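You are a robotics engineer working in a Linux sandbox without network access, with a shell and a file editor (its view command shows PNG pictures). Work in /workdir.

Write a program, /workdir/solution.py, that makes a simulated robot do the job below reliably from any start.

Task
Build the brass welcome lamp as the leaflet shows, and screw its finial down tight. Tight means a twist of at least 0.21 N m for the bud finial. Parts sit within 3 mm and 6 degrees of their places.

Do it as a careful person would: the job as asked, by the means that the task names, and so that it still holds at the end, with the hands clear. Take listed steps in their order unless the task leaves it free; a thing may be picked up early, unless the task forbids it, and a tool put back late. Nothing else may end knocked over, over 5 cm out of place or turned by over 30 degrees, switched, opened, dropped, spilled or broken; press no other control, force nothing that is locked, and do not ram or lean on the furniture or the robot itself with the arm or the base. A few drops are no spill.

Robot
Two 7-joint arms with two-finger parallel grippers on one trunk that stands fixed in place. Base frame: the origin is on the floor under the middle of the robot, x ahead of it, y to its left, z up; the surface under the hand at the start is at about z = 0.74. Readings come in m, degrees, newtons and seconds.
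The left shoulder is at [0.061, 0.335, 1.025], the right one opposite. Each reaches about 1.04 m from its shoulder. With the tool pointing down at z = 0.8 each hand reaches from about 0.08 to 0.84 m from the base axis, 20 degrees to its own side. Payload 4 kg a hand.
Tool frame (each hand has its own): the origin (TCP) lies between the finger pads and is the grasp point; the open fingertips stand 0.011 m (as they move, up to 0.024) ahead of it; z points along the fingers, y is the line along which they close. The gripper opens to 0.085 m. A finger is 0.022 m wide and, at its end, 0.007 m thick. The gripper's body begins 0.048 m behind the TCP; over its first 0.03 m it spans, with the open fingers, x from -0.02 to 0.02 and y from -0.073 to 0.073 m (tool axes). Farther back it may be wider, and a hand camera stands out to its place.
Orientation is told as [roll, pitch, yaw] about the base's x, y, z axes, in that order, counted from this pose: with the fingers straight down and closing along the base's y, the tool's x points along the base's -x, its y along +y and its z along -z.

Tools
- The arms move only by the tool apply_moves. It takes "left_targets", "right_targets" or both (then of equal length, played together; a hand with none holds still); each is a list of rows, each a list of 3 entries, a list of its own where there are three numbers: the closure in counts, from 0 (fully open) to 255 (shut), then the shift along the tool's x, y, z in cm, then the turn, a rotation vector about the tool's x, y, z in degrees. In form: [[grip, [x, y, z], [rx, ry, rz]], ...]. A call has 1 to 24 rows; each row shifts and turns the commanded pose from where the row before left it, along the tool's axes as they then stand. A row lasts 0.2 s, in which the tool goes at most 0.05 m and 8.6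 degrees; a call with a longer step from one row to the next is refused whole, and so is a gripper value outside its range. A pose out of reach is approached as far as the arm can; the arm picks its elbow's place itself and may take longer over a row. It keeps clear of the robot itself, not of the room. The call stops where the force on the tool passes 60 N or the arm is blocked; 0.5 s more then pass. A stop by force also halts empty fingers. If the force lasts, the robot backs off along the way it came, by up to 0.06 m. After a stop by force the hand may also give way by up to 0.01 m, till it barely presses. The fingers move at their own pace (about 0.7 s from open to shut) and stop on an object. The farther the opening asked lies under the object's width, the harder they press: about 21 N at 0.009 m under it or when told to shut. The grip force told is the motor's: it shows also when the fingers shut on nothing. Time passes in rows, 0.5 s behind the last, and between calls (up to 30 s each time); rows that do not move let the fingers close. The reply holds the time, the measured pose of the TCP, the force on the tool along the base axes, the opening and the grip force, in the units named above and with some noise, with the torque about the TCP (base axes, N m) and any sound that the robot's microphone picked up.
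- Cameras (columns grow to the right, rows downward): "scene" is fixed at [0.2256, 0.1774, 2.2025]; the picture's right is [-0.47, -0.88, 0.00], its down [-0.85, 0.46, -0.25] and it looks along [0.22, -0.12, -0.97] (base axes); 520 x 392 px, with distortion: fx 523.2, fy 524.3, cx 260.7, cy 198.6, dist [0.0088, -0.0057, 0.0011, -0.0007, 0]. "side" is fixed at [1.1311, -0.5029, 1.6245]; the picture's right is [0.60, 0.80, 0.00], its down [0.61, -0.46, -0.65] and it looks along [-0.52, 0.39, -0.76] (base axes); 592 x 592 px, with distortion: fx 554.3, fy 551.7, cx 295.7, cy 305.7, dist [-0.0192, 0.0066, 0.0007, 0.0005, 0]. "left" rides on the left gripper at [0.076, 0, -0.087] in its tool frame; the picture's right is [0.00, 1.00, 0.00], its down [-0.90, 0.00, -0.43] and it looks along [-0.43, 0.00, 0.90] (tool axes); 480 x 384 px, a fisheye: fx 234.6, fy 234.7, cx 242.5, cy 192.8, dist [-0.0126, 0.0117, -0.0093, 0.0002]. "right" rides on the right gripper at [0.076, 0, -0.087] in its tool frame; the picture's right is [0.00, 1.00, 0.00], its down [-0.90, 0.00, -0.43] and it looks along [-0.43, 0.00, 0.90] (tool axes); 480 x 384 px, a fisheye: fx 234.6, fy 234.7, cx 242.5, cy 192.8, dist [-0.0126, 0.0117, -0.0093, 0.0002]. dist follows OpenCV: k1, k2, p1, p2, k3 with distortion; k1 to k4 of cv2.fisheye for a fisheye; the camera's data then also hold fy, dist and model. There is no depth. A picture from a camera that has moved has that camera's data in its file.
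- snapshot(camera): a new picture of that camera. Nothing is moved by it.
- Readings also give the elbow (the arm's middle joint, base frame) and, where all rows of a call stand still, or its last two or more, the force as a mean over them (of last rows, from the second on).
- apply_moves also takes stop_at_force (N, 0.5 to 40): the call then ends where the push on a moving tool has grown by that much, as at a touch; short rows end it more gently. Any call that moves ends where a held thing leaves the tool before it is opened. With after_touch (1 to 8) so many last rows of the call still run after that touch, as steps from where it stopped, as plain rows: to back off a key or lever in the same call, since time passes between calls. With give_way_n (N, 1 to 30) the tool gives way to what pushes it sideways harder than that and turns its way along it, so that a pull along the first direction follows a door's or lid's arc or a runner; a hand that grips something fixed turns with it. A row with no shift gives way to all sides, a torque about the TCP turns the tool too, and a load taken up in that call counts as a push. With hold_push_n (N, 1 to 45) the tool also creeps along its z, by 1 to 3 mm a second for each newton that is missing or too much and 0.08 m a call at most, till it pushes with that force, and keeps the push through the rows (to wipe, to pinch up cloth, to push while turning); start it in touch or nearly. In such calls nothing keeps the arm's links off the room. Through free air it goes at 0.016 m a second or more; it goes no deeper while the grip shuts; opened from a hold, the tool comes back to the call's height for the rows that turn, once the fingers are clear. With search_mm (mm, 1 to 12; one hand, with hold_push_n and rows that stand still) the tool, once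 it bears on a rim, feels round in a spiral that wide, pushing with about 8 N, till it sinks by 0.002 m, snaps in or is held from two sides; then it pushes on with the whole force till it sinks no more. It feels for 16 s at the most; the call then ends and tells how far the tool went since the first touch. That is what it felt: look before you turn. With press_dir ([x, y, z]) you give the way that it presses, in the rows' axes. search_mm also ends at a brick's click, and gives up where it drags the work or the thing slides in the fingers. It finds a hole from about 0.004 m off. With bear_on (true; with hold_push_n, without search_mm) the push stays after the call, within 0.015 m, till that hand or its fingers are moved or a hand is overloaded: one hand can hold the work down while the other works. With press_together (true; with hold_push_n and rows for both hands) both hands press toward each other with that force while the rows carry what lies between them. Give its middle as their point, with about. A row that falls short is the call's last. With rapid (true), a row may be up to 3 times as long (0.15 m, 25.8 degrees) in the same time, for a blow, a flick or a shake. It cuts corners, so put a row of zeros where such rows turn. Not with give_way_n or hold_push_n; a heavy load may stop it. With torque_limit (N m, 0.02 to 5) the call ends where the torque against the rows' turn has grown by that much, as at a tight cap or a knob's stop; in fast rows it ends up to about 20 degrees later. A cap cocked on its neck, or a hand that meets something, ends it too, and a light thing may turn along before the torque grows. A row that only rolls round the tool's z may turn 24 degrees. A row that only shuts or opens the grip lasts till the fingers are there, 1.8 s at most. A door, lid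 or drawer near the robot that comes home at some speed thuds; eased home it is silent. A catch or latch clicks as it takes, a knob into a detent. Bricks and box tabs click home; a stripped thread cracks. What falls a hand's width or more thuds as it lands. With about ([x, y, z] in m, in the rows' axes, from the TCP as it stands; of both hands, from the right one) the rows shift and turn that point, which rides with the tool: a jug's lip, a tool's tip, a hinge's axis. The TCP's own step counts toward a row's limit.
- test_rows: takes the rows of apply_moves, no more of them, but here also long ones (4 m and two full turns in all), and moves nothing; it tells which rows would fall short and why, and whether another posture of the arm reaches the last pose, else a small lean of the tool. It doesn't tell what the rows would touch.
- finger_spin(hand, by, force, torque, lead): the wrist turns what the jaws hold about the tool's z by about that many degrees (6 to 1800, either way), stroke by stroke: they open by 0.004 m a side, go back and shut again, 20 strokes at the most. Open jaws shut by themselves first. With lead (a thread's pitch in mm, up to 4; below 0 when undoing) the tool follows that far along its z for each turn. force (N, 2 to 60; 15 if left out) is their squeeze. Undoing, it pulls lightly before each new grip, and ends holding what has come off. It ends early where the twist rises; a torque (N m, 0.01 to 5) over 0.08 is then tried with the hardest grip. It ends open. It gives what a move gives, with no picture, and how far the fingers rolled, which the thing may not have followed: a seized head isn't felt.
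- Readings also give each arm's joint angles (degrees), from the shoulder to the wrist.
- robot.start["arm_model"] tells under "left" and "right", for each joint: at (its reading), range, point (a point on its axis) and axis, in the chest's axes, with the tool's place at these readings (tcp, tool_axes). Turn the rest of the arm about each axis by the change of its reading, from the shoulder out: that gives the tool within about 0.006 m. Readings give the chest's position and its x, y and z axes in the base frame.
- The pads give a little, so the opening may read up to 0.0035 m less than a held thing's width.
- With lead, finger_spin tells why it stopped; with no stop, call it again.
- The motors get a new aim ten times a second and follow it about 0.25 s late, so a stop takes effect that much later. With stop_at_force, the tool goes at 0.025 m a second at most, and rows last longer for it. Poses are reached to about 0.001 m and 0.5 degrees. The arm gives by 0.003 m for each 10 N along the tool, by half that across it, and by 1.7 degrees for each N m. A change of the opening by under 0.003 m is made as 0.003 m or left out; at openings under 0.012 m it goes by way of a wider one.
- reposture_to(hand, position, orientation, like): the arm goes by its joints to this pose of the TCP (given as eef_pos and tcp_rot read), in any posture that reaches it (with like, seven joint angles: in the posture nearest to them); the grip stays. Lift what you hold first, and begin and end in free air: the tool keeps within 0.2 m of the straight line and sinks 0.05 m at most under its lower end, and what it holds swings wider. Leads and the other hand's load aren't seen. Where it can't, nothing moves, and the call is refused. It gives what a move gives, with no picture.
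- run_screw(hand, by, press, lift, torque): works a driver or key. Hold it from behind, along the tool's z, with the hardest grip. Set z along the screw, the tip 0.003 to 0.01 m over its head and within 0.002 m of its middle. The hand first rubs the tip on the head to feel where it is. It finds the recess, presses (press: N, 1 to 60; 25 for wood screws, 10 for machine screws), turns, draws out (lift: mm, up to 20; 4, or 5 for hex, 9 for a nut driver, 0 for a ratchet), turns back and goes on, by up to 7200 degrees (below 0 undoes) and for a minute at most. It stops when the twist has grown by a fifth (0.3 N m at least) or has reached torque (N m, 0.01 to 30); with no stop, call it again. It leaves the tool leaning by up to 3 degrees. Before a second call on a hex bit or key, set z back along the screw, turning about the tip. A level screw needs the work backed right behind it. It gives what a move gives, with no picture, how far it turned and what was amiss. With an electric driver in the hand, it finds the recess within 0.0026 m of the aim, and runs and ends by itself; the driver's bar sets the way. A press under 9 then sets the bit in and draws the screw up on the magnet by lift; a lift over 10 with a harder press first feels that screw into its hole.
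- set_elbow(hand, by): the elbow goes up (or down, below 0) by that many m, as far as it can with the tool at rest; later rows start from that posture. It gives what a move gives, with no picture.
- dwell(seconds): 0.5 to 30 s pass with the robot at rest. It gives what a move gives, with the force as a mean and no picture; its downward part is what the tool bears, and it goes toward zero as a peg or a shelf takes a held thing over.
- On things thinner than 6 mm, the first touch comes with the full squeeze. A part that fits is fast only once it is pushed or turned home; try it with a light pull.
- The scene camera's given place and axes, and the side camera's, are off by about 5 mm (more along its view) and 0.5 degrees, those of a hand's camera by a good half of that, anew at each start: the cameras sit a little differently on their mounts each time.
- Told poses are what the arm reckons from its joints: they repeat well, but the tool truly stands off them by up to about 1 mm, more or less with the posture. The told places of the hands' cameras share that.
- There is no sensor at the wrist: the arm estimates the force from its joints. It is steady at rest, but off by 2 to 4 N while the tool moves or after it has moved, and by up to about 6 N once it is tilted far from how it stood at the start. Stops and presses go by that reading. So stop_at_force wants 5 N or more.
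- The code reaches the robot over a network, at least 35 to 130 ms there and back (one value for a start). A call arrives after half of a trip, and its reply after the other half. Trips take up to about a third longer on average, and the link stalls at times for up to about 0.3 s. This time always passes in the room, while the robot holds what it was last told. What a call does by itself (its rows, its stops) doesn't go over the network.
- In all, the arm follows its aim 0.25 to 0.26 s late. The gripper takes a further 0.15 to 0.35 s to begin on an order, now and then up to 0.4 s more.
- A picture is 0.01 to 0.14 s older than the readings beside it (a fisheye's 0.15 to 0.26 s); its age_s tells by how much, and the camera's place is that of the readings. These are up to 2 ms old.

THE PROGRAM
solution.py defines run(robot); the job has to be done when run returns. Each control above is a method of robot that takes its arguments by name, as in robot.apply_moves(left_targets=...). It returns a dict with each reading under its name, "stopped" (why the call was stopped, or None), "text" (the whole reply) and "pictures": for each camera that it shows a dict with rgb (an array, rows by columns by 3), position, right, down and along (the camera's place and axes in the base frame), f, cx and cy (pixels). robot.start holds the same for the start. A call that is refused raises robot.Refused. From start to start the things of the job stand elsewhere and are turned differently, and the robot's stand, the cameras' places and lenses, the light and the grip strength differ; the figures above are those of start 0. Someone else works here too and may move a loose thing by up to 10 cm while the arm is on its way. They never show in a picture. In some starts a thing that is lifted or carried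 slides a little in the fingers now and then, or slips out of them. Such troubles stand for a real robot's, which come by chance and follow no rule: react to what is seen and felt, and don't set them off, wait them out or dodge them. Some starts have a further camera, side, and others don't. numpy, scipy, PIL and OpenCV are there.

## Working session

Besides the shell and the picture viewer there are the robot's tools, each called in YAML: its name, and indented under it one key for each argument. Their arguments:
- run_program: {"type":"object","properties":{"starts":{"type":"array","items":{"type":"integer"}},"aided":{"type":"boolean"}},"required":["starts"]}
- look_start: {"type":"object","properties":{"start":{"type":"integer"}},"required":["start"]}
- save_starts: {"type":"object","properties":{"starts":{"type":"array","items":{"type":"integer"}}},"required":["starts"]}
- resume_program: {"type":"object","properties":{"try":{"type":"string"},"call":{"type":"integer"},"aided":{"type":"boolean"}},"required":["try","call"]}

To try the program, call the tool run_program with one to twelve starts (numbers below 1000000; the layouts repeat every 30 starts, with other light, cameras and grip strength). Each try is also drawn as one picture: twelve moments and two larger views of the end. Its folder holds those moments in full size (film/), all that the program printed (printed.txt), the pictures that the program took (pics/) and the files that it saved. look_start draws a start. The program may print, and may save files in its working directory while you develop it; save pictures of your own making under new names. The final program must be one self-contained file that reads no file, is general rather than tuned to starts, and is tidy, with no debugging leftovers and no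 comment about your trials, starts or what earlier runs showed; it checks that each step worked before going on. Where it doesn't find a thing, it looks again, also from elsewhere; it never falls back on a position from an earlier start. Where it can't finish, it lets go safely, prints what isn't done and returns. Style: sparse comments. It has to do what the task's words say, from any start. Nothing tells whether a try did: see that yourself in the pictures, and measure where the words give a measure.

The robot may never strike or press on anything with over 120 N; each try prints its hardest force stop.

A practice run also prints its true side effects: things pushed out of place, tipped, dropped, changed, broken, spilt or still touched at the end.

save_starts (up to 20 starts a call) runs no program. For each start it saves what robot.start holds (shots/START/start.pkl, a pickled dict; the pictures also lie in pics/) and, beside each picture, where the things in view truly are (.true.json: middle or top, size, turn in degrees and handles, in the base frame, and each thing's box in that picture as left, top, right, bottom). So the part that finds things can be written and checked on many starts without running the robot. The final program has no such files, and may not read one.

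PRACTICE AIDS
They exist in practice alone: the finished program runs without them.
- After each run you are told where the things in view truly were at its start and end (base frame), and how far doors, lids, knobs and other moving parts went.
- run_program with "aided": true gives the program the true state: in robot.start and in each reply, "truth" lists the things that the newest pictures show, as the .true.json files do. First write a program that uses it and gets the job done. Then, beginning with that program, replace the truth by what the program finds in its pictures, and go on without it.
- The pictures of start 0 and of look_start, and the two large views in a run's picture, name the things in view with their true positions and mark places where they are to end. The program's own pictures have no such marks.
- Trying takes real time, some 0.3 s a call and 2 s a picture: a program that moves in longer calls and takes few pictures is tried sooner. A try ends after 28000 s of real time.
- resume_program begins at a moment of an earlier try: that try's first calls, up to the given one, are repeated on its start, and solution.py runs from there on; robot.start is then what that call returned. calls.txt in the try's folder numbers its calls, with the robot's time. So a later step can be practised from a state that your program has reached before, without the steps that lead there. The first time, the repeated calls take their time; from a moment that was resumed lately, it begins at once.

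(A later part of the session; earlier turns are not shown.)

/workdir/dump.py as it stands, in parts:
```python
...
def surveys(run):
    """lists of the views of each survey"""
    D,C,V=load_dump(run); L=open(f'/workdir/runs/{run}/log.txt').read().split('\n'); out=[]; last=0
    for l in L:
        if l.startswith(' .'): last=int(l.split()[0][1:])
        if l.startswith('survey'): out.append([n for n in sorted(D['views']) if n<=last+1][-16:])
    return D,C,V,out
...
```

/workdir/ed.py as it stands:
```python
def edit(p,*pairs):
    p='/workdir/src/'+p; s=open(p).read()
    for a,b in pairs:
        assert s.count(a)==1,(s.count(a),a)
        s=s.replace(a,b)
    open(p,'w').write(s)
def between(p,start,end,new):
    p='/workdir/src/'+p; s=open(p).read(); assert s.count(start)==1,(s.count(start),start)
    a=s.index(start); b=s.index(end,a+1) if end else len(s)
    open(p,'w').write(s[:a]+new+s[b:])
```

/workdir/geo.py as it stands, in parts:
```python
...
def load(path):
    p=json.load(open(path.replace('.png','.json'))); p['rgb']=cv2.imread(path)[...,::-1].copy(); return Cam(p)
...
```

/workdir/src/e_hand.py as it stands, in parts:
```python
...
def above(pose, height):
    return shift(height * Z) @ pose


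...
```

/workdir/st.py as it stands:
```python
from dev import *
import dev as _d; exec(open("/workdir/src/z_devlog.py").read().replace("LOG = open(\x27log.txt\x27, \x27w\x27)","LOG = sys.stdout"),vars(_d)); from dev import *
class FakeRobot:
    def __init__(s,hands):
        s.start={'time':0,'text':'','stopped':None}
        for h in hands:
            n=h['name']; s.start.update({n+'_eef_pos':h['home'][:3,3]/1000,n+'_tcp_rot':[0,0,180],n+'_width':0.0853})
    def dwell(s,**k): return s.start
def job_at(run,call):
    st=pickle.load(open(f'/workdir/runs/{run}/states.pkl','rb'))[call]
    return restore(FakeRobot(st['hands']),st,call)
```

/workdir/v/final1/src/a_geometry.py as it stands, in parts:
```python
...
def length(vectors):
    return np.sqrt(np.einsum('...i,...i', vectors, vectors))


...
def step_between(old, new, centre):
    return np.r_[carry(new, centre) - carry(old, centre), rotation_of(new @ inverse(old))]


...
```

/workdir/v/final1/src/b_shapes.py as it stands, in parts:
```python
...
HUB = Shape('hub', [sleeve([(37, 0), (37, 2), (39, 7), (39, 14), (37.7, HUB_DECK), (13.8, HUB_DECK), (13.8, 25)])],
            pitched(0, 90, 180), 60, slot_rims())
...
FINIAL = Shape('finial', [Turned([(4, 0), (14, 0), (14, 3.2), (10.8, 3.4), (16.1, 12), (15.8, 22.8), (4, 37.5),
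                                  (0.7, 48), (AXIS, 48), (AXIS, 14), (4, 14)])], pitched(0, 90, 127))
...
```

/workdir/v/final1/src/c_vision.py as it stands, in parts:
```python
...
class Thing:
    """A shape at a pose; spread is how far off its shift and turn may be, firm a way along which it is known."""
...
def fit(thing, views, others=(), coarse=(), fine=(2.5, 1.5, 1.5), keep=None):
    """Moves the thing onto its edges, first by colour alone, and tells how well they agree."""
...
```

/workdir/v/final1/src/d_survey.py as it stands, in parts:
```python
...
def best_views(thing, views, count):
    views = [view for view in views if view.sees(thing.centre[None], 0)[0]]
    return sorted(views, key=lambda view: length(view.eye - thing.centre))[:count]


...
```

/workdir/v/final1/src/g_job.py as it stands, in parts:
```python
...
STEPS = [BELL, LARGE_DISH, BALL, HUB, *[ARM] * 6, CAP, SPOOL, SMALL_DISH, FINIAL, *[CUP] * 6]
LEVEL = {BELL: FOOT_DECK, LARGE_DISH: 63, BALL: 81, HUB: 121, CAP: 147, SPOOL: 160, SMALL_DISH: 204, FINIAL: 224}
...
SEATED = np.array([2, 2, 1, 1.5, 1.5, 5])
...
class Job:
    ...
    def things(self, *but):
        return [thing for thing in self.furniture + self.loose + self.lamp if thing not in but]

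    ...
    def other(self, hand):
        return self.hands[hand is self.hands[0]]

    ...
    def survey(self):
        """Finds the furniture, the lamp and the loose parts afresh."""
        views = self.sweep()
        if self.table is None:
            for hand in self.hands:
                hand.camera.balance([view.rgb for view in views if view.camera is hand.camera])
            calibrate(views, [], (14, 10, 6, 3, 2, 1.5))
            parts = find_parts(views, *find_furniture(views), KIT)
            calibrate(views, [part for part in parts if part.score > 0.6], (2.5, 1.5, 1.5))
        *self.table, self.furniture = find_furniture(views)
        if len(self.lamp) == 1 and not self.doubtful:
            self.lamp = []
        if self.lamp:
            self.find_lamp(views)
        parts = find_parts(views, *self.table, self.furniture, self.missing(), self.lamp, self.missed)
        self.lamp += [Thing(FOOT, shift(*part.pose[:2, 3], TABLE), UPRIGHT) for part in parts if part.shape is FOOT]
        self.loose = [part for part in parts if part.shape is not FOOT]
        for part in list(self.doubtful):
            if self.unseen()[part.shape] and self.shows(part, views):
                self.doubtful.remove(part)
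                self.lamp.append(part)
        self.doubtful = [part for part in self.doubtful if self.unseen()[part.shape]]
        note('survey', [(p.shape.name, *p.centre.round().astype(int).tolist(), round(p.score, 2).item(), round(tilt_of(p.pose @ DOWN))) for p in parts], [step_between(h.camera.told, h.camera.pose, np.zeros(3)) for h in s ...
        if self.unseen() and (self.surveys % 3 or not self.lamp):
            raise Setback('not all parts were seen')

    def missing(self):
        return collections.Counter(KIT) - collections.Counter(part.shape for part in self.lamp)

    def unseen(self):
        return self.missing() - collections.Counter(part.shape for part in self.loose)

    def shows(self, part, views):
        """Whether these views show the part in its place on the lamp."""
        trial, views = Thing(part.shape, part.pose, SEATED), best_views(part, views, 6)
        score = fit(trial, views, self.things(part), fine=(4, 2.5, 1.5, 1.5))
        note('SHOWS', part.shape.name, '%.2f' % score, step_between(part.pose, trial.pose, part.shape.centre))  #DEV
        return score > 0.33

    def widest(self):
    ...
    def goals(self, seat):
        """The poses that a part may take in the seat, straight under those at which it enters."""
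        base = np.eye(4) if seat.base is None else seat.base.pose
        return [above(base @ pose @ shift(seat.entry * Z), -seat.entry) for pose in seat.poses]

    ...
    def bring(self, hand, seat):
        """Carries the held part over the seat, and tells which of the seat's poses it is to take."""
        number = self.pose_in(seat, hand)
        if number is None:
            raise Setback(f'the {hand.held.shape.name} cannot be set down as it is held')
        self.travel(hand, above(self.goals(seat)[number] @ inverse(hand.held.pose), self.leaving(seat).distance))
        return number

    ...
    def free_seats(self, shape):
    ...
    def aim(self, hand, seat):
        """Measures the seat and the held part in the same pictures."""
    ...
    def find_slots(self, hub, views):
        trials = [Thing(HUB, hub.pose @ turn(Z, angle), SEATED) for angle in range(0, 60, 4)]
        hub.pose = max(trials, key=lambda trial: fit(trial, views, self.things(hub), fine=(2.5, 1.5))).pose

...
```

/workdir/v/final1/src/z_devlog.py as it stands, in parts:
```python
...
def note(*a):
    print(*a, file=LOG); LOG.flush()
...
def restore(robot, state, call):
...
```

```bash
cd /workdir; cat > t68.py <<'E'
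# scores of parts in their seats, present and absent, in recorded surveys
from st import *
import dump,dev
dev.note=lambda *a:None
runs=[r[5:] for a in sys.argv[2:] for r in sorted(glob.glob(f'runs/{a}*'))][int(sys.argv[1])::2]
def score(job,part,views):
    trial, vs = Thing(part.shape, part.pose, SEATED), best_views(part, views, 6)
    s=fit(trial, vs, job.things(part), fine=(4, 2.5, 1.5, 1.5)); d=step_between(part.pose,trial.pose,part.shape.centre)
    return '%.2f/%.1f'%(s,length(d[:3]))
for run in runs:
    try: D,C,V,S=dump.surveys(run); ST=pickle.load(open(f'runs/{run}/states.pkl','rb'))
    except Exception as e: continue
    for s in S[1:]:
        calls=[c for c in ST if c>=s[-1]]
        if not calls: continue
        job=restore(FakeRobot(ST[min(calls)]['hands']),ST[min(calls)],min(calls))
        if not job.lamp or not job.missing(): continue
        views=[V[n] for n in s]; shape=STEPS[len(job.lamp)-1]
        absent=[score(job,Thing(shape,job.goals(seat)[0],SEATED),views) for seat in job.free_seats(shape)]
        print(run,s[-1],'PRESENT',job.lamp[-1].shape.name,score(job,job.lamp[-1],views),'ABSENT',shape.name,*absent,flush=True)
E
(python3 t68.py 0 032 033 034 035 036 037 038 040 041 > v/a0.txt 2>&1 & python3 t68.py 1 032 033 034 035 036 037 038 040 041 > v/a1.txt 2>&1; wait); cat v/a0.txt v/a1.txt | sed 's/_start/_/' | sort -k6 | cut -c1-150; nproc
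```

```text
035_58 264 PRESENT bell sleeve 0.56/0.9 ABSENT large dish 0.15/1.2
035_58 340 PRESENT bell sleeve 0.58/0.5 ABSENT large dish 0.16/1.4
040_75 1158 PRESENT oil cup 0.60/1.1 ABSENT oil cup 0.19/0.7
038_100 483 PRESENT ball sleeve 0.62/0.7 ABSENT hub 0.21/0.6
035_61 287 PRESENT bell sleeve 0.63/1.2 ABSENT large dish 0.14/0.6
038_100 241 PRESENT bell sleeve 0.64/0.4 ABSENT large dish 0.18/1.9
035_62 924 PRESENT ball sleeve 0.64/1.1 ABSENT hub 0.19/1.0
035_62 812 PRESENT ball sleeve 0.64/1.1 ABSENT hub 0.19/1.2
038_104 430 PRESENT bell sleeve 0.65/0.4 ABSENT large dish 0.18/1.8
035_60 416 PRESENT ball sleeve 0.65/0.6 ABSENT hub 0.22/0.4
035_59 746 PRESENT ball sleeve 0.66/0.9 ABSENT hub 0.18/0.4
038_102 335 PRESENT bell sleeve 0.66/0.9 ABSENT large dish 0.15/1.1
038_103 399 PRESENT bell sleeve 0.66/1.3 ABSENT large dish 0.18/0.5
033_50 1296 PRESENT oil cup 0.66/2.1 ABSENT oil cup 0.16/0.4
035_59 417 PRESENT bell sleeve 0.67/0.5 ABSENT large dish 0.14/0.9
035_62 868 PRESENT ball sleeve 0.67/1.2 ABSENT hub 0.22/1.0
033_48 537 PRESENT bell sleeve 0.67/1.3 ABSENT large dish 0.17/1.1
038_101 429 PRESENT bell sleeve 0.68/0.2 ABSENT large dish 0.15/0.5
038_101 600 PRESENT ball sleeve 0.68/0.3 ABSENT hub 0.22/0.4
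033_43 1419 PRESENT oil cup 0.68/0.7 ABSENT oil cup 0.26/1.3
038_102 250 PRESENT bell sleeve 0.68/0.8 ABSENT large dish 0.14/0.7
033_48 424 PRESENT bell sleeve 0.68/1.2 ABSENT large dish 0.17/0.4
033_43 1229 PRESENT oil cup 0.68/1.2 ABSENT oil cup 0.21/0.4 0.20/0.4
040_68 260 PRESENT bell sleeve 0.69/0.5 ABSENT large dish 0.15/0.6
034_55 728 PRESENT spool sleeve 0.69/0.7 ABSENT small dish 0.25/0.5
033_43 1634 PRESENT oil cup 0.69/0.9 ABSENT oil cup 0.26/1.5
033_48 705 PRESENT bell sleeve 0.69/1.1 ABSENT large dish 0.16/0.7
035_59 665 PRESENT ball sleeve 0.70/0.7 ABSENT hub 0.18/0.7
033_43 1848 PRESENT oil cup 0.70/0.7 ABSENT oil cup 0.26/1.4
033_48 481 PRESENT bell sleeve 0.70/1.2 ABSENT large dish 0.19/2.0
038_100 1274 PRESENT small dish 0.70/2.5 ABSENT finial 0.32/0.8
038_105 275 PRESENT bell sleeve 0.71/0.5 ABSENT large dish 0.15/0.9
035_63 773 PRESENT ball sleeve 0.71/0.6 ABSENT hub 0.23/0.4
035_63 694 PRESENT ball sleeve 0.71/0.6 ABSENT hub 0.24/1.1
035_63 2361 PRESENT oil cup 0.71/0.8 ABSENT oil cup 0.23/0.9 0.21/1.7
035_63 526 PRESENT bell sleeve 0.71/0.9 ABSENT large dish 0.19/2.1
033_48 649 PRESENT bell sleeve 0.71/1.1 ABSENT large dish 0.20/1.3
038_105 2487 PRESENT oil cup 0.71/1.2 ABSENT oil cup 0.14/1.5
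035_63 2243 PRESENT oil cup 0.71/1.7 ABSENT oil cup 0.17/1.4 0.15/2.4 0.21/2.6
038_105 357 PRESENT bell sleeve 0.72/0.3 ABSENT large dish 0.15/1.1
040_65 1151 PRESENT oil cup 0.72/0.3 ABSENT oil cup 0.26/1.1
033_50 1031 PRESENT oil cup 0.72/0.6 ABSENT oil cup 0.11/0.3 0.19/0.6 0.11/0.5 0.23/1.0 0.20/0.6
038_105 598 PRESENT ball sleeve 0.72/0.8 ABSENT hub 0.20/1.7
033_50 952 PRESENT oil cup 0.72/0.8 ABSENT oil cup 0.08/1.1 0.17/0.6 0.15/1.9 0.24/1.1 0.17/1.0
032_49 1280 PRESENT oil cup 0.72/1.0 ABSENT oil cup 0.15/0.9 0.19/0.3 0.13/1.5
032_49 1357 PRESENT oil cup 0.72/1.3 ABSENT oil cup 0.14/1.4 0.19/2.1 0.13/0.5
033_48 593 PRESENT bell sleeve 0.72/1.4 ABSENT large dish 0.17/0.9
038_105 1767 PRESENT oil cup 0.72/1.5 ABSENT oil cup 0.22/1.0 0.14/1.4 0.08/1.7 0.20/0.4 0.26/1.1
035_63 1763 PRESENT hub cap 0.73/0.8 ABSENT spool sleeve 0.27/0.6
040_73 872 PRESENT hub cap 0.73/0.9 ABSENT spool sleeve 0.25/0.3
038_105 2319 PRESENT oil cup 0.73/1.1 ABSENT oil cup 0.12/2.3
038_105 2375 PRESENT oil cup 0.73/1.3 ABSENT oil cup 0.18/0.2
038_105 2663 PRESENT oil cup 0.73/1.4 ABSENT oil cup 0.14/1.7
033_43 1706 PRESENT oil cup 0.73/2.0 ABSENT oil cup 0.20/0.6
035_58 582 PRESENT large dish 0.74/0.2 ABSENT ball sleeve 0.25/0.4
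040_66 1067 PRESENT oil cup 0.74/0.7 ABSENT oil cup 0.17/1.6 0.17/1.3 0.18/0.9
038_105 1356 PRESENT spool sleeve 0.74/0.9 ABSENT small dish 0.26/1.5
038_105 2607 PRESENT oil cup 0.74/1.1 ABSENT oil cup 0.18/0.2
038_105 2263 PRESENT oil cup 0.74/1.1 ABSENT oil cup 0.18/0.7
038_105 2431 PRESENT oil cup 0.74/1.3 ABSENT oil cup 0.18/0.5
038_105 1629 PRESENT oil cup 0.74/1.5 ABSENT oil cup 0.16/1.1 0.13/1.1 0.11/1.5 0.21/0.7 0.20/1.3
035_63 1958 PRESENT small dish 0.75/0.7 ABSENT finial 0.35/1.1
038_105 1901 PRESENT oil cup 0.75/0.7 ABSENT oil cup 0.12/1.0 0.11/1.0 0.18/0.2 0.21/1.1
038_105 2077 PRESENT oil cup 0.75/0.8 ABSENT oil cup 0.08/1.9 0.17/0.8 0.26/1.2
038_105 2543 PRESENT oil cup 0.75/1.2 ABSENT oil cup 0.18/0.7
038_105 2719 PRESENT oil cup 0.75/1.3 ABSENT oil cup 0.17/0.6
033_43 1490 PRESENT oil cup 0.75/1.8 ABSENT oil cup 0.21/0.7
032_49 950 PRESENT small dish 0.76/0.8 ABSENT finial 0.34/1.3
038_105 2021 PRESENT oil cup 0.76/1.0 ABSENT oil cup 0.12/0.1 0.13/1.4 0.22/0.9
035_62 579 PRESENT large dish 0.76/1.1 ABSENT ball sleeve 0.22/0.6
038_105 1711 PRESENT oil cup 0.76/1.6 ABSENT oil cup 0.16/1.3 0.17/0.9 0.14/0.4 0.18/2.0 0.22/0.9
033_43 1561 PRESENT oil cup 0.76/1.6 ABSENT oil cup 0.20/1.3
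035_58 470 PRESENT large dish 0.77/0.2 ABSENT ball sleeve 0.23/0.7
033_43 1347 PRESENT oil cup 0.77/1.8 ABSENT oil cup 0.21/1.0
035_62 691 PRESENT large dish 0.78/0.7 ABSENT ball sleeve 0.19/0.6
035_62 635 PRESENT large dish 0.78/1.1 ABSENT ball sleeve 0.25/0.4
040_72 300 PRESENT large dish 0.79/0.3 ABSENT ball sleeve 0.19/1.8
038_100 361 PRESENT large dish 0.79/0.3 ABSENT ball sleeve 0.22/0.8
035_61 408 PRESENT large dish 0.79/0.4 ABSENT ball sleeve 0.22/0.7
033_43 1777 PRESENT oil cup 0.79/1.8 ABSENT oil cup 0.21/0.8
035_59 539 PRESENT large dish 0.82/0.2 ABSENT ball sleeve 0.22/0.4
038_105 477 PRESENT large dish 0.83/0.6 ABSENT ball sleeve 0.23/1.1
035_61 1432 PRESENT arm 0.80/2.4 ABSENT arm 0.07/1.1
035_61 1208 PRESENT arm 0.78/2.2 ABSENT arm 0.08/0.8
035_61 1376 PRESENT arm 0.78/2.4 ABSENT arm 0.08/0.8
035_61 1031 PRESENT arm 0.79/1.8 ABSENT arm 0.08/1.1
035_61 1264 PRESENT arm 0.78/2.5 ABSENT arm 0.08/1.4
035_61 1320 PRESENT arm 0.74/2.3 ABSENT arm 0.09/0.6
038_102 689 PRESENT arm 0.71/2.0 ABSENT arm 0.10/0.2 0.13/1.3 0.19/0.7 0.15/1.0 0.15/0.8
038_102 878 PRESENT arm 0.70/2.0 ABSENT arm 0.10/0.3 0.14/0.6 0.21/1.0 0.14/1.3 0.15/1.5
038_102 1595 PRESENT arm 0.77/2.4 ABSENT arm 0.10/0.5 0.10/0.6 0.18/0.9
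038_102 1707 PRESENT arm 0.77/2.6 ABSENT arm 0.10/0.9 0.10/0.3 0.18/1.0
038_102 822 PRESENT arm 0.79/2.6 ABSENT arm 0.10/1.6 0.12/0.8 0.13/0.8 0.16/1.8 0.19/0.8
035_62 2071 PRESENT arm 0.73/2.6 ABSENT arm 0.11/0.5
038_102 745 PRESENT arm 0.78/2.8 ABSENT arm 0.11/0.6 0.15/0.8 0.14/0.3 0.14/0.6 0.18/0.5
035_62 2015 PRESENT arm 0.74/2.8 ABSENT arm 0.11/0.7
038_102 934 PRESENT arm 0.79/3.0 ABSENT arm 0.11/0.7 0.15/0.8 0.14/0.9 0.14/0.9 0.18/0.5
038_102 1520 PRESENT arm 0.75/2.6 ABSENT arm 0.11/0.9 0.10/0.8 0.18/1.0
038_102 1408 PRESENT arm 0.78/2.4 ABSENT arm 0.11/0.9 0.11/0.2 0.18/1.4
038_102 1177 PRESENT arm 0.76/2.5 ABSENT arm 0.11/1.0 0.12/1.1 0.19/0.9
038_102 1233 PRESENT arm 0.71/2.3 ABSENT arm 0.12/0.6 0.11/0.2 0.16/1.9
040_72 468 PRESENT hub 0.70/1.8 ABSENT arm 0.12/0.8 0.15/1.4 0.20/0.6 0.18/1.0 0.18/1.1 0.19/0.4
035_62 1903 PRESENT arm 0.73/2.5 ABSENT arm 0.12/1.0
038_102 1651 PRESENT arm 0.73/2.3 ABSENT arm 0.12/1.0 0.11/0.4 0.16/2.2
035_62 1847 PRESENT arm 0.73/3.0 ABSENT arm 0.12/1.2
035_62 2127 PRESENT arm 0.70/2.4 ABSENT arm 0.12/1.2
038_102 1289 PRESENT arm 0.77/2.8 ABSENT arm 0.12/1.5 0.10/0.2 0.17/1.5
038_102 1464 PRESENT arm 0.72/2.1 ABSENT arm 0.13/1.0 0.10/0.5 0.14/1.7
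035_62 1959 PRESENT arm 0.70/2.7 ABSENT arm 0.13/1.4
038_104 1101 PRESENT arm 0.79/1.6 ABSENT arm 0.14/0.8
038_104 1353 PRESENT arm 0.79/1.8 ABSENT arm 0.14/0.8
038_104 1164 PRESENT arm 0.77/1.5 ABSENT arm 0.14/0.9
038_104 1290 PRESENT arm 0.80/1.6 ABSENT arm 0.14/1.4
035_59 1502 PRESENT arm 0.76/1.2 ABSENT arm 0.15/0.2
034_52 1179 PRESENT arm 0.76/0.8 ABSENT arm 0.15/0.3
035_62 1247 PRESENT arm 0.82/1.9 ABSENT arm 0.15/0.4 0.16/0.4 0.11/0.4
038_104 1227 PRESENT arm 0.81/1.9 ABSENT arm 0.15/0.6
038_101 1542 PRESENT arm 0.79/1.5 ABSENT arm 0.15/1.3
038_101 1374 PRESENT arm 0.80/1.7 ABSENT arm 0.15/1.4
035_62 1537 PRESENT arm 0.76/2.0 ABSENT arm 0.15/1.5 0.12/0.2 0.11/0.8
038_101 826 PRESENT arm 0.80/2.2 ABSENT arm 0.16/0.4 0.17/0.2 0.17/1.2 0.17/1.3
035_61 718 PRESENT arm 0.77/1.8 ABSENT arm 0.16/0.4 0.18/0.2 0.09/0.5
035_63 1123 PRESENT arm 0.83/2.0 ABSENT arm 0.16/0.4 0.20/1.1
035_58 1626 PRESENT arm 0.75/1.5 ABSENT arm 0.16/0.5 0.17/0.3
038_101 1430 PRESENT arm 0.83/1.7 ABSENT arm 0.16/0.6
034_52 876 PRESENT arm 0.81/1.3 ABSENT arm 0.16/0.7
035_61 1131 PRESENT arm 0.71/2.1 ABSENT arm 0.16/0.7
035_58 1458 PRESENT arm 0.73/1.6 ABSENT arm 0.16/0.7 0.16/0.9
034_52 1011 PRESENT arm 0.77/1.0 ABSENT arm 0.16/0.8
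035_59 1334 PRESENT arm 0.77/1.1 ABSENT arm 0.16/0.8
035_58 1011 PRESENT arm 0.64/0.8 ABSENT arm 0.16/0.9 0.14/1.1 0.14/0.4
034_52 955 PRESENT arm 0.82/1.6 ABSENT arm 0.16/1.0
035_59 1222 PRESENT arm 0.80/1.0 ABSENT arm 0.16/1.0
038_104 1038 PRESENT arm 0.81/1.9 ABSENT arm 0.16/1.0
038_101 1169 PRESENT arm 0.82/1.4 ABSENT arm 0.16/1.2
034_52 1123 PRESENT arm 0.80/1.7 ABSENT arm 0.16/1.3
038_100 747 PRESENT arm 0.73/1.1 ABSENT arm 0.17/0.2 0.18/0.6 0.21/0.4
035_59 1278 PRESENT arm 0.79/0.8 ABSENT arm 0.17/0.6
035_61 848 PRESENT arm 0.78/1.5 ABSENT arm 0.17/0.6 0.08/1.0
035_62 1460 PRESENT arm 0.75/1.8 ABSENT arm 0.17/0.6 0.17/0.1 0.12/0.4
040_73 588 PRESENT arm 0.79/3.3 ABSENT arm 0.17/0.6 0.21/0.7 0.15/0.2
038_101 1281 PRESENT arm 0.83/1.6 ABSENT arm 0.17/0.8
038_101 1598 PRESENT arm 0.83/1.7 ABSENT arm 0.17/0.9
035_58 1089 PRESENT arm 0.74/0.9 ABSENT arm 0.17/0.9 0.19/0.7 0.13/0.1
038_101 1225 PRESENT arm 0.83/1.4 ABSENT arm 0.17/1.0
035_59 1390 PRESENT arm 0.80/1.0 ABSENT arm 0.17/1.1
035_59 1558 PRESENT arm 0.77/1.0 ABSENT arm 0.17/1.1
035_60 994 PRESENT arm 0.76/1.8 ABSENT arm 0.17/1.1 0.21/0.9 0.12/1.0 0.11/0.4
035_59 1446 PRESENT arm 0.79/0.7 ABSENT arm 0.17/1.2
038_103 981 PRESENT arm 0.76/2.3 ABSENT arm 0.17/1.2
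035_62 1327 PRESENT arm 0.74/2.2 ABSENT arm 0.17/1.5 0.12/1.1 0.12/0.8
035_58 1165 PRESENT arm 0.65/0.6 ABSENT arm 0.18/0.2 0.14/1.1 0.18/0.7
035_60 848 PRESENT arm 0.70/2.0 ABSENT arm 0.18/0.2 0.24/0.4 0.16/0.3 0.09/0.1
035_58 1346 PRESENT arm 0.70/1.4 ABSENT arm 0.18/0.3 0.13/0.5
038_101 1486 PRESENT arm 0.85/1.6 ABSENT arm 0.18/0.5
035_59 1033 PRESENT arm 0.73/1.2 ABSENT arm 0.18/0.5 0.15/1.0 0.16/0.2 0.15/0.5
035_62 1404 PRESENT arm 0.77/2.3 ABSENT arm 0.18/0.6 0.14/1.2 0.11/0.8
038_101 1113 PRESENT arm 0.84/1.5 ABSENT arm 0.18/0.7
038_102 565 PRESENT hub 0.74/1.6 ABSENT arm 0.18/0.7 0.12/1.2 0.12/1.3 0.13/0.6 0.15/1.6 0.19/0.5
040_72 820 PRESENT arm 0.74/1.2 ABSENT arm 0.18/0.9
038_103 720 PRESENT arm 0.75/1.3 ABSENT arm 0.18/1.0 0.21/0.3 0.22/0.3 0.12/0.6
038_104 739 PRESENT arm 0.81/1.7 ABSENT arm 0.18/1.1 0.22/1.1 0.19/0.7 0.14/0.8
034_52 1067 PRESENT arm 0.79/1.4 ABSENT arm 0.18/1.2
035_59 977 PRESENT arm 0.73/1.1 ABSENT arm 0.18/1.9 0.14/0.7 0.20/1.0 0.17/0.9
035_60 777 PRESENT arm 0.76/1.9 ABSENT arm 0.18/1.9 0.22/1.1 0.15/1.9 0.10/0.3
035_58 1514 PRESENT arm 0.74/1.5 ABSENT arm 0.19/0.3 0.14/1.1
033_43 677 PRESENT arm 0.73/1.4 ABSENT arm 0.19/0.4
038_104 865 PRESENT arm 0.77/1.8 ABSENT arm 0.19/0.6 0.20/1.1 0.14/0.5
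035_60 1152 PRESENT arm 0.75/1.7 ABSENT arm 0.19/0.6 0.31/0.5 0.22/0.5 0.08/0.3
038_105 827 PRESENT arm 0.79/1.9 ABSENT arm 0.19/0.7 0.18/0.7 0.20/1.0 0.18/0.9
040_71 682 PRESENT arm 0.71/1.9 ABSENT arm 0.19/1.1 0.13/1.0 0.16/0.6 0.16/0.7
035_62 1191 PRESENT arm 0.79/2.2 ABSENT arm 0.19/1.2 0.15/1.2 0.10/0.9
035_60 588 PRESENT arm 0.79/1.2 ABSENT arm 0.19/2.1 0.19/0.6 0.24/0.5 0.17/1.9 0.10/3.0
035_60 919 PRESENT arm 0.76/1.7 ABSENT arm 0.20/0.2 0.31/0.7 0.22/1.4 0.08/0.4
035_60 1068 PRESENT arm 0.70/2.1 ABSENT arm 0.20/0.5 0.24/0.2 0.15/1.7 0.10/0.3
035_63 1462 PRESENT arm 0.82/1.7 ABSENT arm 0.20/0.6
035_60 706 PRESENT arm 0.78/1.8 ABSENT arm 0.20/1.2 0.30/0.9 0.23/0.7 0.08/0.6
035_58 1402 PRESENT arm 0.73/1.2 ABSENT arm 0.20/1.6 0.13/0.7
035_58 1570 PRESENT arm 0.73/1.1 ABSENT arm 0.20/1.7 0.13/0.3
035_63 1242 PRESENT arm 0.79/2.0 ABSENT arm 0.21/0.6
035_63 1329 PRESENT arm 0.84/1.8 ABSENT arm 0.21/1.0
038_103 1121 PRESENT arm 0.76/2.2 ABSENT arm 0.22/0.8
035_59 293 PRESENT foot 0.78/0.4 ABSENT bell sleeve 0.21/1.2
033_51 156 PRESENT foot 0.72/0.6 ABSENT bell sleeve 0.22/1.5
040_71 273 PRESENT foot 0.74/0.2 ABSENT bell sleeve 0.22/1.7
034_52 262 PRESENT foot 0.76/0.4 ABSENT bell sleeve 0.24/0.4
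034_52 371 PRESENT foot 0.78/0.3 ABSENT bell sleeve 0.24/0.6
035_59 218 PRESENT foot 0.77/0.3 ABSENT bell sleeve 0.24/1.3
035_61 159 PRESENT foot 0.73/0.3 ABSENT bell sleeve 0.25/2.1
033_48 255 PRESENT foot 0.76/0.4 ABSENT bell sleeve 0.26/0.5
038_104 306 PRESENT foot 0.80/0.3 ABSENT bell sleeve 0.26/0.8
038_100 116 PRESENT foot 0.75/0.7 ABSENT bell sleeve 0.26/1.0
032_42 278 PRESENT foot 0.75/0.4 ABSENT bell sleeve 0.26/1.8
035_62 356 PRESENT foot 0.72/0.7 ABSENT bell sleeve 0.27/0.9
040_71 200 PRESENT foot 0.74/0.5 ABSENT bell sleeve 0.27/2.0
038_103 199 PRESENT foot 0.73/0.5 ABSENT bell sleeve 0.28/2.4
032_49 192 PRESENT foot 0.80/0.5 ABSENT bell sleeve 0.29/1.3
038_101 273 PRESENT foot 0.79/0.4 ABSENT bell sleeve 0.29/1.8
035_60 201 PRESENT foot 0.75/0.4 ABSENT bell sleeve 0.30/0.9
035_62 165 PRESENT foot 0.72/0.8 ABSENT bell sleeve 0.30/1.1
035_58 139 PRESENT foot 0.73/0.7 ABSENT bell sleeve 0.30/1.5
038_105 150 PRESENT foot 0.77/0.6 ABSENT bell sleeve 0.31/1.0
035_62 300 PRESENT foot 0.74/0.8 ABSENT bell sleeve 0.31/2.6
035_62 412 PRESENT foot 0.73/0.8 ABSENT bell sleeve 0.32/0.8
035_62 221 PRESENT foot 0.76/0.7 ABSENT bell sleeve 0.32/1.2
040_68 140 PRESENT foot 0.79/0.4 ABSENT bell sleeve 0.32/1.4
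040_73 159 PRESENT foot 0.77/0.4 ABSENT bell sleeve 0.33/0.9
033_48 124 PRESENT foot 0.78/0.4 ABSENT bell sleeve 0.33/1.8
033_44 230 PRESENT foot 0.75/0.7 ABSENT bell sleeve 0.33/2.1
032_42 169 PRESENT foot 0.79/0.4 ABSENT bell sleeve 0.34/1.8
035_63 326 PRESENT foot 0.78/0.4 ABSENT bell sleeve 0.34/2.1
034_52 124 PRESENT foot 0.79/0.6 ABSENT bell sleeve 0.35/2.1
038_103 277 PRESENT foot 0.74/0.8 ABSENT bell sleeve 0.35/2.6
035_63 400 PRESENT foot 0.78/0.4 ABSENT bell sleeve 0.36/1.0
034_57 134 PRESENT foot 0.77/0.4 ABSENT bell sleeve 0.37/2.2
038_101 138 PRESENT foot 0.77/0.6 ABSENT bell sleeve 0.38/2.6
038_104 141 PRESENT foot 0.76/0.5 ABSENT bell sleeve 0.40/2.3
035_63 218 PRESENT foot 0.81/0.4 ABSENT bell sleeve 0.41/2.5
035_63 138 PRESENT foot 0.80/0.5 ABSENT bell sleeve 0.42/2.8
040_71 1003 PRESENT arm 0.70/2.1 ABSENT hub cap 0.22/0.6
040_71 1300 PRESENT arm 0.71/1.8 ABSENT hub cap 0.22/0.8
040_71 1068 PRESENT arm 0.71/1.7 ABSENT hub cap 0.22/0.9
040_71 1137 PRESENT arm 0.74/1.7 ABSENT hub cap 0.23/0.9
040_71 1438 PRESENT arm 0.72/1.6 ABSENT hub cap 0.23/1.3
035_63 1640 PRESENT arm 0.80/2.1 ABSENT hub cap 0.24/0.6
040_71 1209 PRESENT arm 0.70/1.8 ABSENT hub cap 0.24/1.3
038_103 1525 PRESENT arm 0.76/2.0 ABSENT hub cap 0.24/1.4
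038_103 1770 PRESENT arm 0.74/1.9 ABSENT hub cap 0.24/1.4
040_71 1369 PRESENT arm 0.73/1.7 ABSENT hub cap 0.24/1.5
038_103 1700 PRESENT arm 0.75/2.2 ABSENT hub cap 0.25/2.3
038_103 1834 PRESENT arm 0.72/2.0 ABSENT hub cap 0.26/1.2
038_103 1316 PRESENT arm 0.75/2.1 ABSENT hub cap 0.26/1.5
038_103 1455 PRESENT arm 0.76/2.0 ABSENT hub cap 0.26/2.5
038_103 1597 PRESENT arm 0.69/1.8 ABSENT hub cap 0.27/1.6
038_103 1246 PRESENT arm 0.76/2.1 ABSENT hub cap 0.27/1.9
038_103 1380 PRESENT arm 0.70/2.0 ABSENT hub cap 0.28/1.7
038_100 1460 PRESENT finial 0.70/0.1 ABSENT oil cup 0.17/0.2 0.21/0.8 0.13/0.4 0.15/0.7 0.21/1.4 0.23/0.7
040_73 1232 PRESENT finial 0.60/0.3 ABSENT oil cup 0.21/1.1 0.16/1.2 0.19/1.7 0.22/0.9 0.16/0.2 0.21/0.9
040_70 995 PRESENT finial 0.63/0.5 ABSENT oil cup 0.24/1.3 0.27/1.5 0.18/0.6 0.20/1.3 0.17/0.3 0.20/0.4
040_73 1154 PRESENT finial 0.62/0.6 ABSENT oil cup 0.26/1.4 0.23/0.4 0.20/0.4 0.24/1.1 0.22/1.0 0.23/0.2
2
```

```bash
cd /workdir; cat runs/03[2-9]*/log.txt runs/04[01]*/log.txt | grep "^SHOWS" | awk '{n=$2; s=$3; if (n=="oil"||n=="hub"&&$3=="cap"||$3=="sleeve"||$3=="dish") s=$4; print n, int(s*20)/20}' | sort | uniq -c | tr '\n' ';'; cp -r src v/src_ctx11a; python3 - <<'E'
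from ed import *
edit('g_job.py',("""        for part in list(self.doubtful):
            if self.unseen()[part.shape] and self.shows(part, views):
                self.doubtful.remove(part)
                self.lamp.append(part)
        self.doubtful = [part for part in self.doubtful if self.unseen()[part.shape]]
""","""        self.check_seats(views)
"""),
("""        return score > 0.33
""","""        return score > 0.48

    def check_seats(self, views):
        \"\"\"Counts a doubtful part to the lamp if it shows in its seat and not plainly on the table.\"\"\"
        for part in list(self.doubtful):
            wanted = self.missing()[part.shape]
            rivals = [other for other in self.loose if other.shape is part.shape][wanted - 1:]
            if wanted and all(rival.score < 0.55 for rival in rivals) and self.shows(part, views):
                self.loose = [other for other in self.loose if other not in rivals]
                self.doubtful.remove(part)
                self.lamp.append(part)
                if part.shape is HUB:
                    self.find_slots(part, best_views(part, views, 4))
"""),
)
E
grep -n "number = self.bring(hand, seat)" -A8 src/g_job.py
```

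```text
      1 arm 0.55;      4 arm 0.6;      6 arm 0.65;     90 arm 0.7;    204 arm 0.75;    180 arm 0.8;     10 arm 0.85;      2 oil 0.55;     41 oil 0.6;     73 oil 0.65;    135 oil 0.7;     46 oil 0.75;      9 oil 0.8;668:        number = self.bring(hand, seat)
669-        self.aim(hand, seat)
670-        part = Thing(shape, self.goals(seat)[number], SEATED)
671-        self.doubtful = [other for other in self.doubtful if length(other.centre - part.centre) > 12] + [part]
672-        grip = plan.grip._replace(pose=inverse(hand.held.pose))
673-        tool = part.pose @ grip.pose
674-        hand.way_out = above(tool, max(seat.entry + 14, 60))
675-        self.insert(hand, tool, seat.entry)
676-        if shape is FINIAL:
```

```bash
cd /workdir; cat drops.py; grep -n "def shows" -A8 src/g_job.py; sed -n '/^def run/,$p' src/g_job.py; sed -n '/def build/,/def retire/p' src/g_job.py
```

```text
# practice only: lets parts fall during the carry, to exercise the recoveries
MAX_SETBACKS = 60
_send, _advance, RNG, DROPS, STUCK = Hand.send, Job.advance, [None], collections.Counter(), [0]
CHANCE = {BELL: 0.7, LARGE_DISH: 0.7, BALL: 0.6, HUB: 0.7, CAP: 0.7, SPOOL: 0.6, SMALL_DISH: 0.8, FINIAL: 0.6, ARM: 0.3, CUP: 0.35}
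def send(self, poses, **options):
    if RNG[0] is None: RNG[0] = np.random.default_rng(int(abs(self.pose[:3, 3]).sum() * 1000))
    held = self.held
    if held and not hasattr(held, 'fuse'):
        held.fuse = int(RNG[0].integers(4, 19)) if RNG[0].random() < CHANCE[held.shape] / (1 + DROPS[held.shape] * (2 if held.shape not in (ARM, CUP) else 0.2)) and self.way_out is not None else 10 ** 6
    if held and options: held.fuse = 10 ** 6
    if held and len(poses) > 1:
        if len(poses) > held.fuse:
            n = held.fuse
            if n: _send(self, poses[:n])
            DROPS[held.shape] += 1; note('DROP', held.shape.name, (self.pose @ held.pose)[:3, 3], 'tilt', round(tilt_of(self.pose @ held.pose @ DOWN)))
            self.asked, self.held = min(self.opening + 12, FULL_OPENING), None
            _send(self, poses[n:n + 3])
            raise Setback('dropped on purpose')
        held.fuse -= len(poses)
    return _send(self, poses, **options)
def advance(self):
    if self.unsure:
        STUCK[0] += 1
        if STUCK[0] > 9: raise KeyboardInterrupt
    n = len(self.lamp); _advance(self)
    if len(self.lamp) > n: STUCK[0] = 0
Hand.send, Job.advance, _run = send, advance, run
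def run(robot):
    try: _run(robot)
    except KeyboardInterrupt: print('stuck')
    print('drops', {s.name: n for s, n in DROPS.items()})
160:    def shows(self, part, views):
161-        """Whether these views show the part in its place on the lamp."""
162-        trial, views = Thing(part.shape, part.pose, SEATED), best_views(part, views, 6)
163-        score = fit(trial, views, self.things(part), fine=(4, 2.5, 1.5, 1.5))
164-        note('SHOWS', part.shape.name, '%.2f' % score, step_between(part.pose, trial.pose, part.shape.centre))  #DEV
165-        return score > 0.48
166-
167-    def check_seats(self, views):
168-        """Counts a doubtful part to the lamp if it shows in its seat and not plainly on the table."""
def run(robot):
    job = Job(robot)
    try:
        job.build()
    except Setback as trouble:
        print('Stopped:', trouble)
    finally:
        note_save(job)  #DEV
        job.retire()
    shortcomings = job.shortcomings()
    print('Not done: ' + '; '.join(shortcomings) if shortcomings else 'The lamp is built and its finial is tight.')
    def build(self):
        if self.table is None: self.wake()  #DEV
        #FINAL self.wake()
        most, tries, trouble = 0, 0, 'the work does not get on'
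        while self.unsure or self.missing():
            if tries > TRIES:
                raise Setback(trouble)
            note_state(self, 'survey' if self.unsure else STEPS[len(self.lamp) - 1].name)  #DEV
            try:
                self.advance()
            except (Setback, ValueError) as error:
                note('SETBACK', error, '' if isinstance(error, Setback) else traceback.format_exc())  #DEV
                self.unsure, self.prepared, trouble = True, False, str(error)
                print('Looking again:', trouble)
                CALLS[1] += 1  #DEV
                if CALLS[1] > MAX_SETBACKS: raise Setback('dev limit')  #DEV
            most, tries = max(most, len(self.lamp)), 0 if len(self.lamp) > most else tries + 1

    def retire(self):
```

```bash
cd /workdir; python3 - <<'E'
from ed import *
between('g_job.py','    def shows(self, part, views):','    def check_seats',
'''    def shows(self, part, views):
        """Whether these views show the part in its place on the lamp; a finial may stand higher on its thread."""
        views = best_views(part, views, 6)
        for lift in (0, 4, 8) if part.shape is FINIAL else (0,):
            trial = Thing(part.shape, above(part.pose, lift), SEATED)
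            score = fit(trial, views, self.things(part), fine=(4, 2.5, 1.5, 1.5))  #DEV
            note('SHOWS', part.shape.name, '%.2f' % score, step_between(part.pose, trial.pose, part.shape.centre))  #DEV
            if score > (0.48 if part.shape in LEVEL else 0.38):  #DEV
            #FINAL if fit(trial, views, self.things(part), fine=(4, 2.5, 1.5, 1.5)) > (0.48 if part.shape in LEVEL else 0.38):
                part.pose = trial.pose if part.shape is FINIAL else part.pose
                return True
        return False

''')
edit('g_job.py',("""        number = self.bring(hand, seat)
        self.aim(hand, seat)
        part = Thing(shape, self.goals(seat)[number], SEATED)
        self.doubtful = [other for other in self.doubtful if length(other.centre - part.centre) > 12] + [part]
""","""        part = Thing(shape, self.goals(seat)[0], SEATED)
        self.doubtful = [other for other in self.doubtful if length(other.centre - part.centre) > 12] + [part]
        number = self.bring(hand, seat)
        self.aim(hand, seat)
        part.pose = self.goals(seat)[number]
"""))
E
grep -n "def shows" -B2 -A16 src/g_job.py; cat ed.py
for r in runs/03[2-5]* runs/04[01]*; do awk -v r=${r#runs/} '/^STEP/{s=$2" "$3} /^ \./{pp=p; p=$0} /^fit/{f=$3} /^SETBACK.*lost/{print r, s, "after", f, "|", substr(p,1,175)}' $r/log.txt; done | sed 's/_start/_/; s/F \[[^]]*\]//; s/M \[[^]]*\]//; s/the thing that the//' | cut -c1-170
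```

```text
158-        return self.missing() - collections.Counter(part.shape for part in self.loose)
159-
160:    def shows(self, part, views):
161-        """Whether these views show the part in its place on the lamp; a finial may stand higher on its thread."""
162-        views = best_views(part, views, 6)
163-        for lift in (0, 4, 8) if part.shape is FINIAL else (0,):
164-            trial = Thing(part.shape, above(part.pose, lift), SEATED)
165-            score = fit(trial, views, self.things(part), fine=(4, 2.5, 1.5, 1.5))  #DEV
166-            note('SHOWS', part.shape.name, '%.2f' % score, step_between(part.pose, trial.pose, part.shape.centre))  #DEV
167-            if score > (0.48 if part.shape in LEVEL else 0.38):  #DEV
168-            #FINAL if fit(trial, views, self.things(part), fine=(4, 2.5, 1.5, 1.5)) > (0.48 if part.shape in LEVEL else 0.38):
169-                part.pose = trial.pose if part.shape is FINIAL else part.pose
170-                return True
171-        return False
172-
173-    def check_seats(self, views):
174-        """Counts a doubtful part to the lamp if it shows in its seat and not plainly on the table."""
175-        for part in list(self.doubtful):
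176-            wanted = self.missing()[part.shape]
def edit(p,*pairs):
    p='/workdir/src/'+p; s=open(p).read()
    for a,b in pairs:
        assert s.count(a)==1,(s.count(a),a)
        s=s.replace(a,b)
    open(p,'w').write(s)
def between(p,start,end,new):
    p='/workdir/src/'+p; s=open(p).read(); assert s.count(start)==1,(s.count(start),start)
    a=s.index(start); b=s.index(end,a+1) if end else len(s)
    open(p,'w').write(s[:a]+new+s[b:])
032_49 bell sleeve after confirm |  .136 l appl 8  t201 [454.5 189.3 825. ]  w17.6   row 6 (left hand): the held thing left the tool 
032_49 oil cup after confirm |  .1224 l appl 1  t1870 [ 664.1 -158.9  838.2]  w26.4  q [-32  63 -17  45  16  53   0] [-38  62   0  45  -3  53   8] row 1 (left hand): th
032_49 oil cup after check_hold |  .1302 l appl 24  t1990 [712.9 -44.5 984.4]  w26.4  q [-26  53 -14  40  12  68  -4] [-30  52   0  40   0  68   0] row 7 (left hand): the
033_43 arm call after confirm |  .619 r appl 8  t895 [ 536.6 -592.1  832.3]  w0.0  q [-25  47 -23  83  37  62  58] [-38  45   0  82  19  57  71] row 8 (right hand): the h
033_43 oil cup after check_hold |  .1172 r appl 14  t1873 [ 649.6 -265.7  933.1]  w25.5   row 5 (right hand): the held thing left the tool heard: thud
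033_43 oil cup after confirm |  .1289 r appl 8  t2040 [ 750.1 -405.6  832.7]  w26.2  q [ -9  60 -15  52  35  68  91] [-15  60   0  51  21  65  97] row 8 (right hand)
033_50 oil cup after check_hold |  .897 l appl 21  t1389 [656.6  78.2 940.7]  w26.0   row 5 (left hand): the held thing left the tool heard: thud
033_50 oil cup after check_hold |  .974 r appl 24  t1493 [ 435.5 -413.2  872.4]  w26.4   row 6 (right hand): the held thing left the tool heard: thud
034_52 bell sleeve after confirm |  .203 r appl 8  t322 [511.6 186.9 805. ]  w0.0  q [ 47  59  27  73 -68  55 -79] [ 61  55   0  74 -43  42 -90] row 4 (right hand): the h
034_52 bell sleeve after confirm |  .315 l appl 8  t518 [461.6 284.5 827.7]  w17.2   row 6 (left hand): the held thing left the tool 
034_52 arm call after check_hold |  .898 r appl 24  t1332 [ 501.9 -453.3  909.2]  w0.0   row 4 (right hand): the held thing left the tool 
034_55 small dish after confirm |  .672 l appl 8  t902 [666.8 394.4 827.7]  w14.0   row 8 (left hand): the held thing left the tool 
035_58 bell sleeve after confirm |  .82 l appl 8  t142 [691.2 110.5 829.9]  w17.5   row 6 (left hand): the held thing left the tool 
035_58 large dish after confirm |  .283 l appl 8  t450 [676.7 231.1 820.2]  w14.4   row 7 (left hand): the held thing left the tool 
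035_58 arm call after confirm |  .1109 l appl 1  t1675 [ 372.7 -152.   825.3]  w8.8  q [-42  51 -29  75  27  60  10] [-57  48   0  76   0  56  28] row 1 (left hand): 
035_63 bell sleeve after confirm |  .344 l appl 8  t571 [456.6 158.  829.3]  w17.3   row 6 (left hand): the held thing left the tool 
035_63 arm call after confirm |  .1186 l appl 8  t1824 [ 497.1 -214.   825.1]  w9.1  q [-47  63 -26  49  38  69 102] [-56  60   0  50  13  64 112] row 5 (left hand): t
040_65 oil cup after confirm |  .1093 r appl 8  t1726 [ 701.4 -151.2  809. ]  w26.0   row 5 (right hand): the held thing left the tool 
040_68 bell sleeve after check_hold |  .85 l appl 24  t151 [447.6 -48.1 889.7]  w20.3  q [-34  41 -17  79  13  62 -55] [-44  39   0  79   0  62 -46] row 3 (left hand): th
040_68 large dish after confirm |  .203 l appl 8  t338 [695.9 270.2 832.3]  w14.5   row 8 (left hand): the held thing left the tool 
040_71 arm call after confirm |  .625 l appl 8  t945 [ 450.4 -241.7  820.1]  w0.0  q [-44  56 -23  66  22  46  -1] [-54  53   0  67  -5  44  16] row 6 (left hand): the 
040_71 hub cap after check_hold |  .948 l appl 17  t1379 [ 546.3   69.4 1011.2]  w51.1  q [-20  35  15  73 -40  81 -72] [-11  35   0  73 -32  77 -78] row 16 (left hand): 
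040_72 ball sleeve after confirm |  .244 l appl 8  t415 [805.4 437.4 830.2]  w26.4  q [  4  65 -25  56  70  63  80] [-6 62  0 56 47 53 88] row 8 (left hand): the held thi
040_72 arm call after confirm |  .410 r appl 8  t667 [ 470.6 -360.4  837.5]  w0.0   row 8 (right hand): the held thing left the tool 
040_73 bell sleeve after confirm |  .103 l appl 8  t180 [540.1  99.7 803.1]  w20.5  q [-12  54 -16  72   2  66  45] [-20  52   0  73 -11  67  54] row 5 (left hand): the h
040_73 arm call after confirm |  .530 r appl 8  t792 [ 445.5 -496.1  818.6]  w0.0  q [ -5  29 -15 124  -8  16  45] [-16  29   0 123 -33  18  69] row 6 (right hand): the
040_73 oil cup after confirm |  .1097 l appl 8  t1811 [ 541.3 -184.6  821. ]  w25.7  q [-40  58 -26  64  45  53 -63] [-52  55   0  65  17  46 -48] row 6 (left hand): 
040_73 oil cup after check_hold |  .1176 l appl 24  t1945 [ 608.6 -162.2  916.5]  w26.4  q [-39  54 -17  51  27  60 -39] [-46  52   0  51  11  58 -32] row 5 (left hand): 
```

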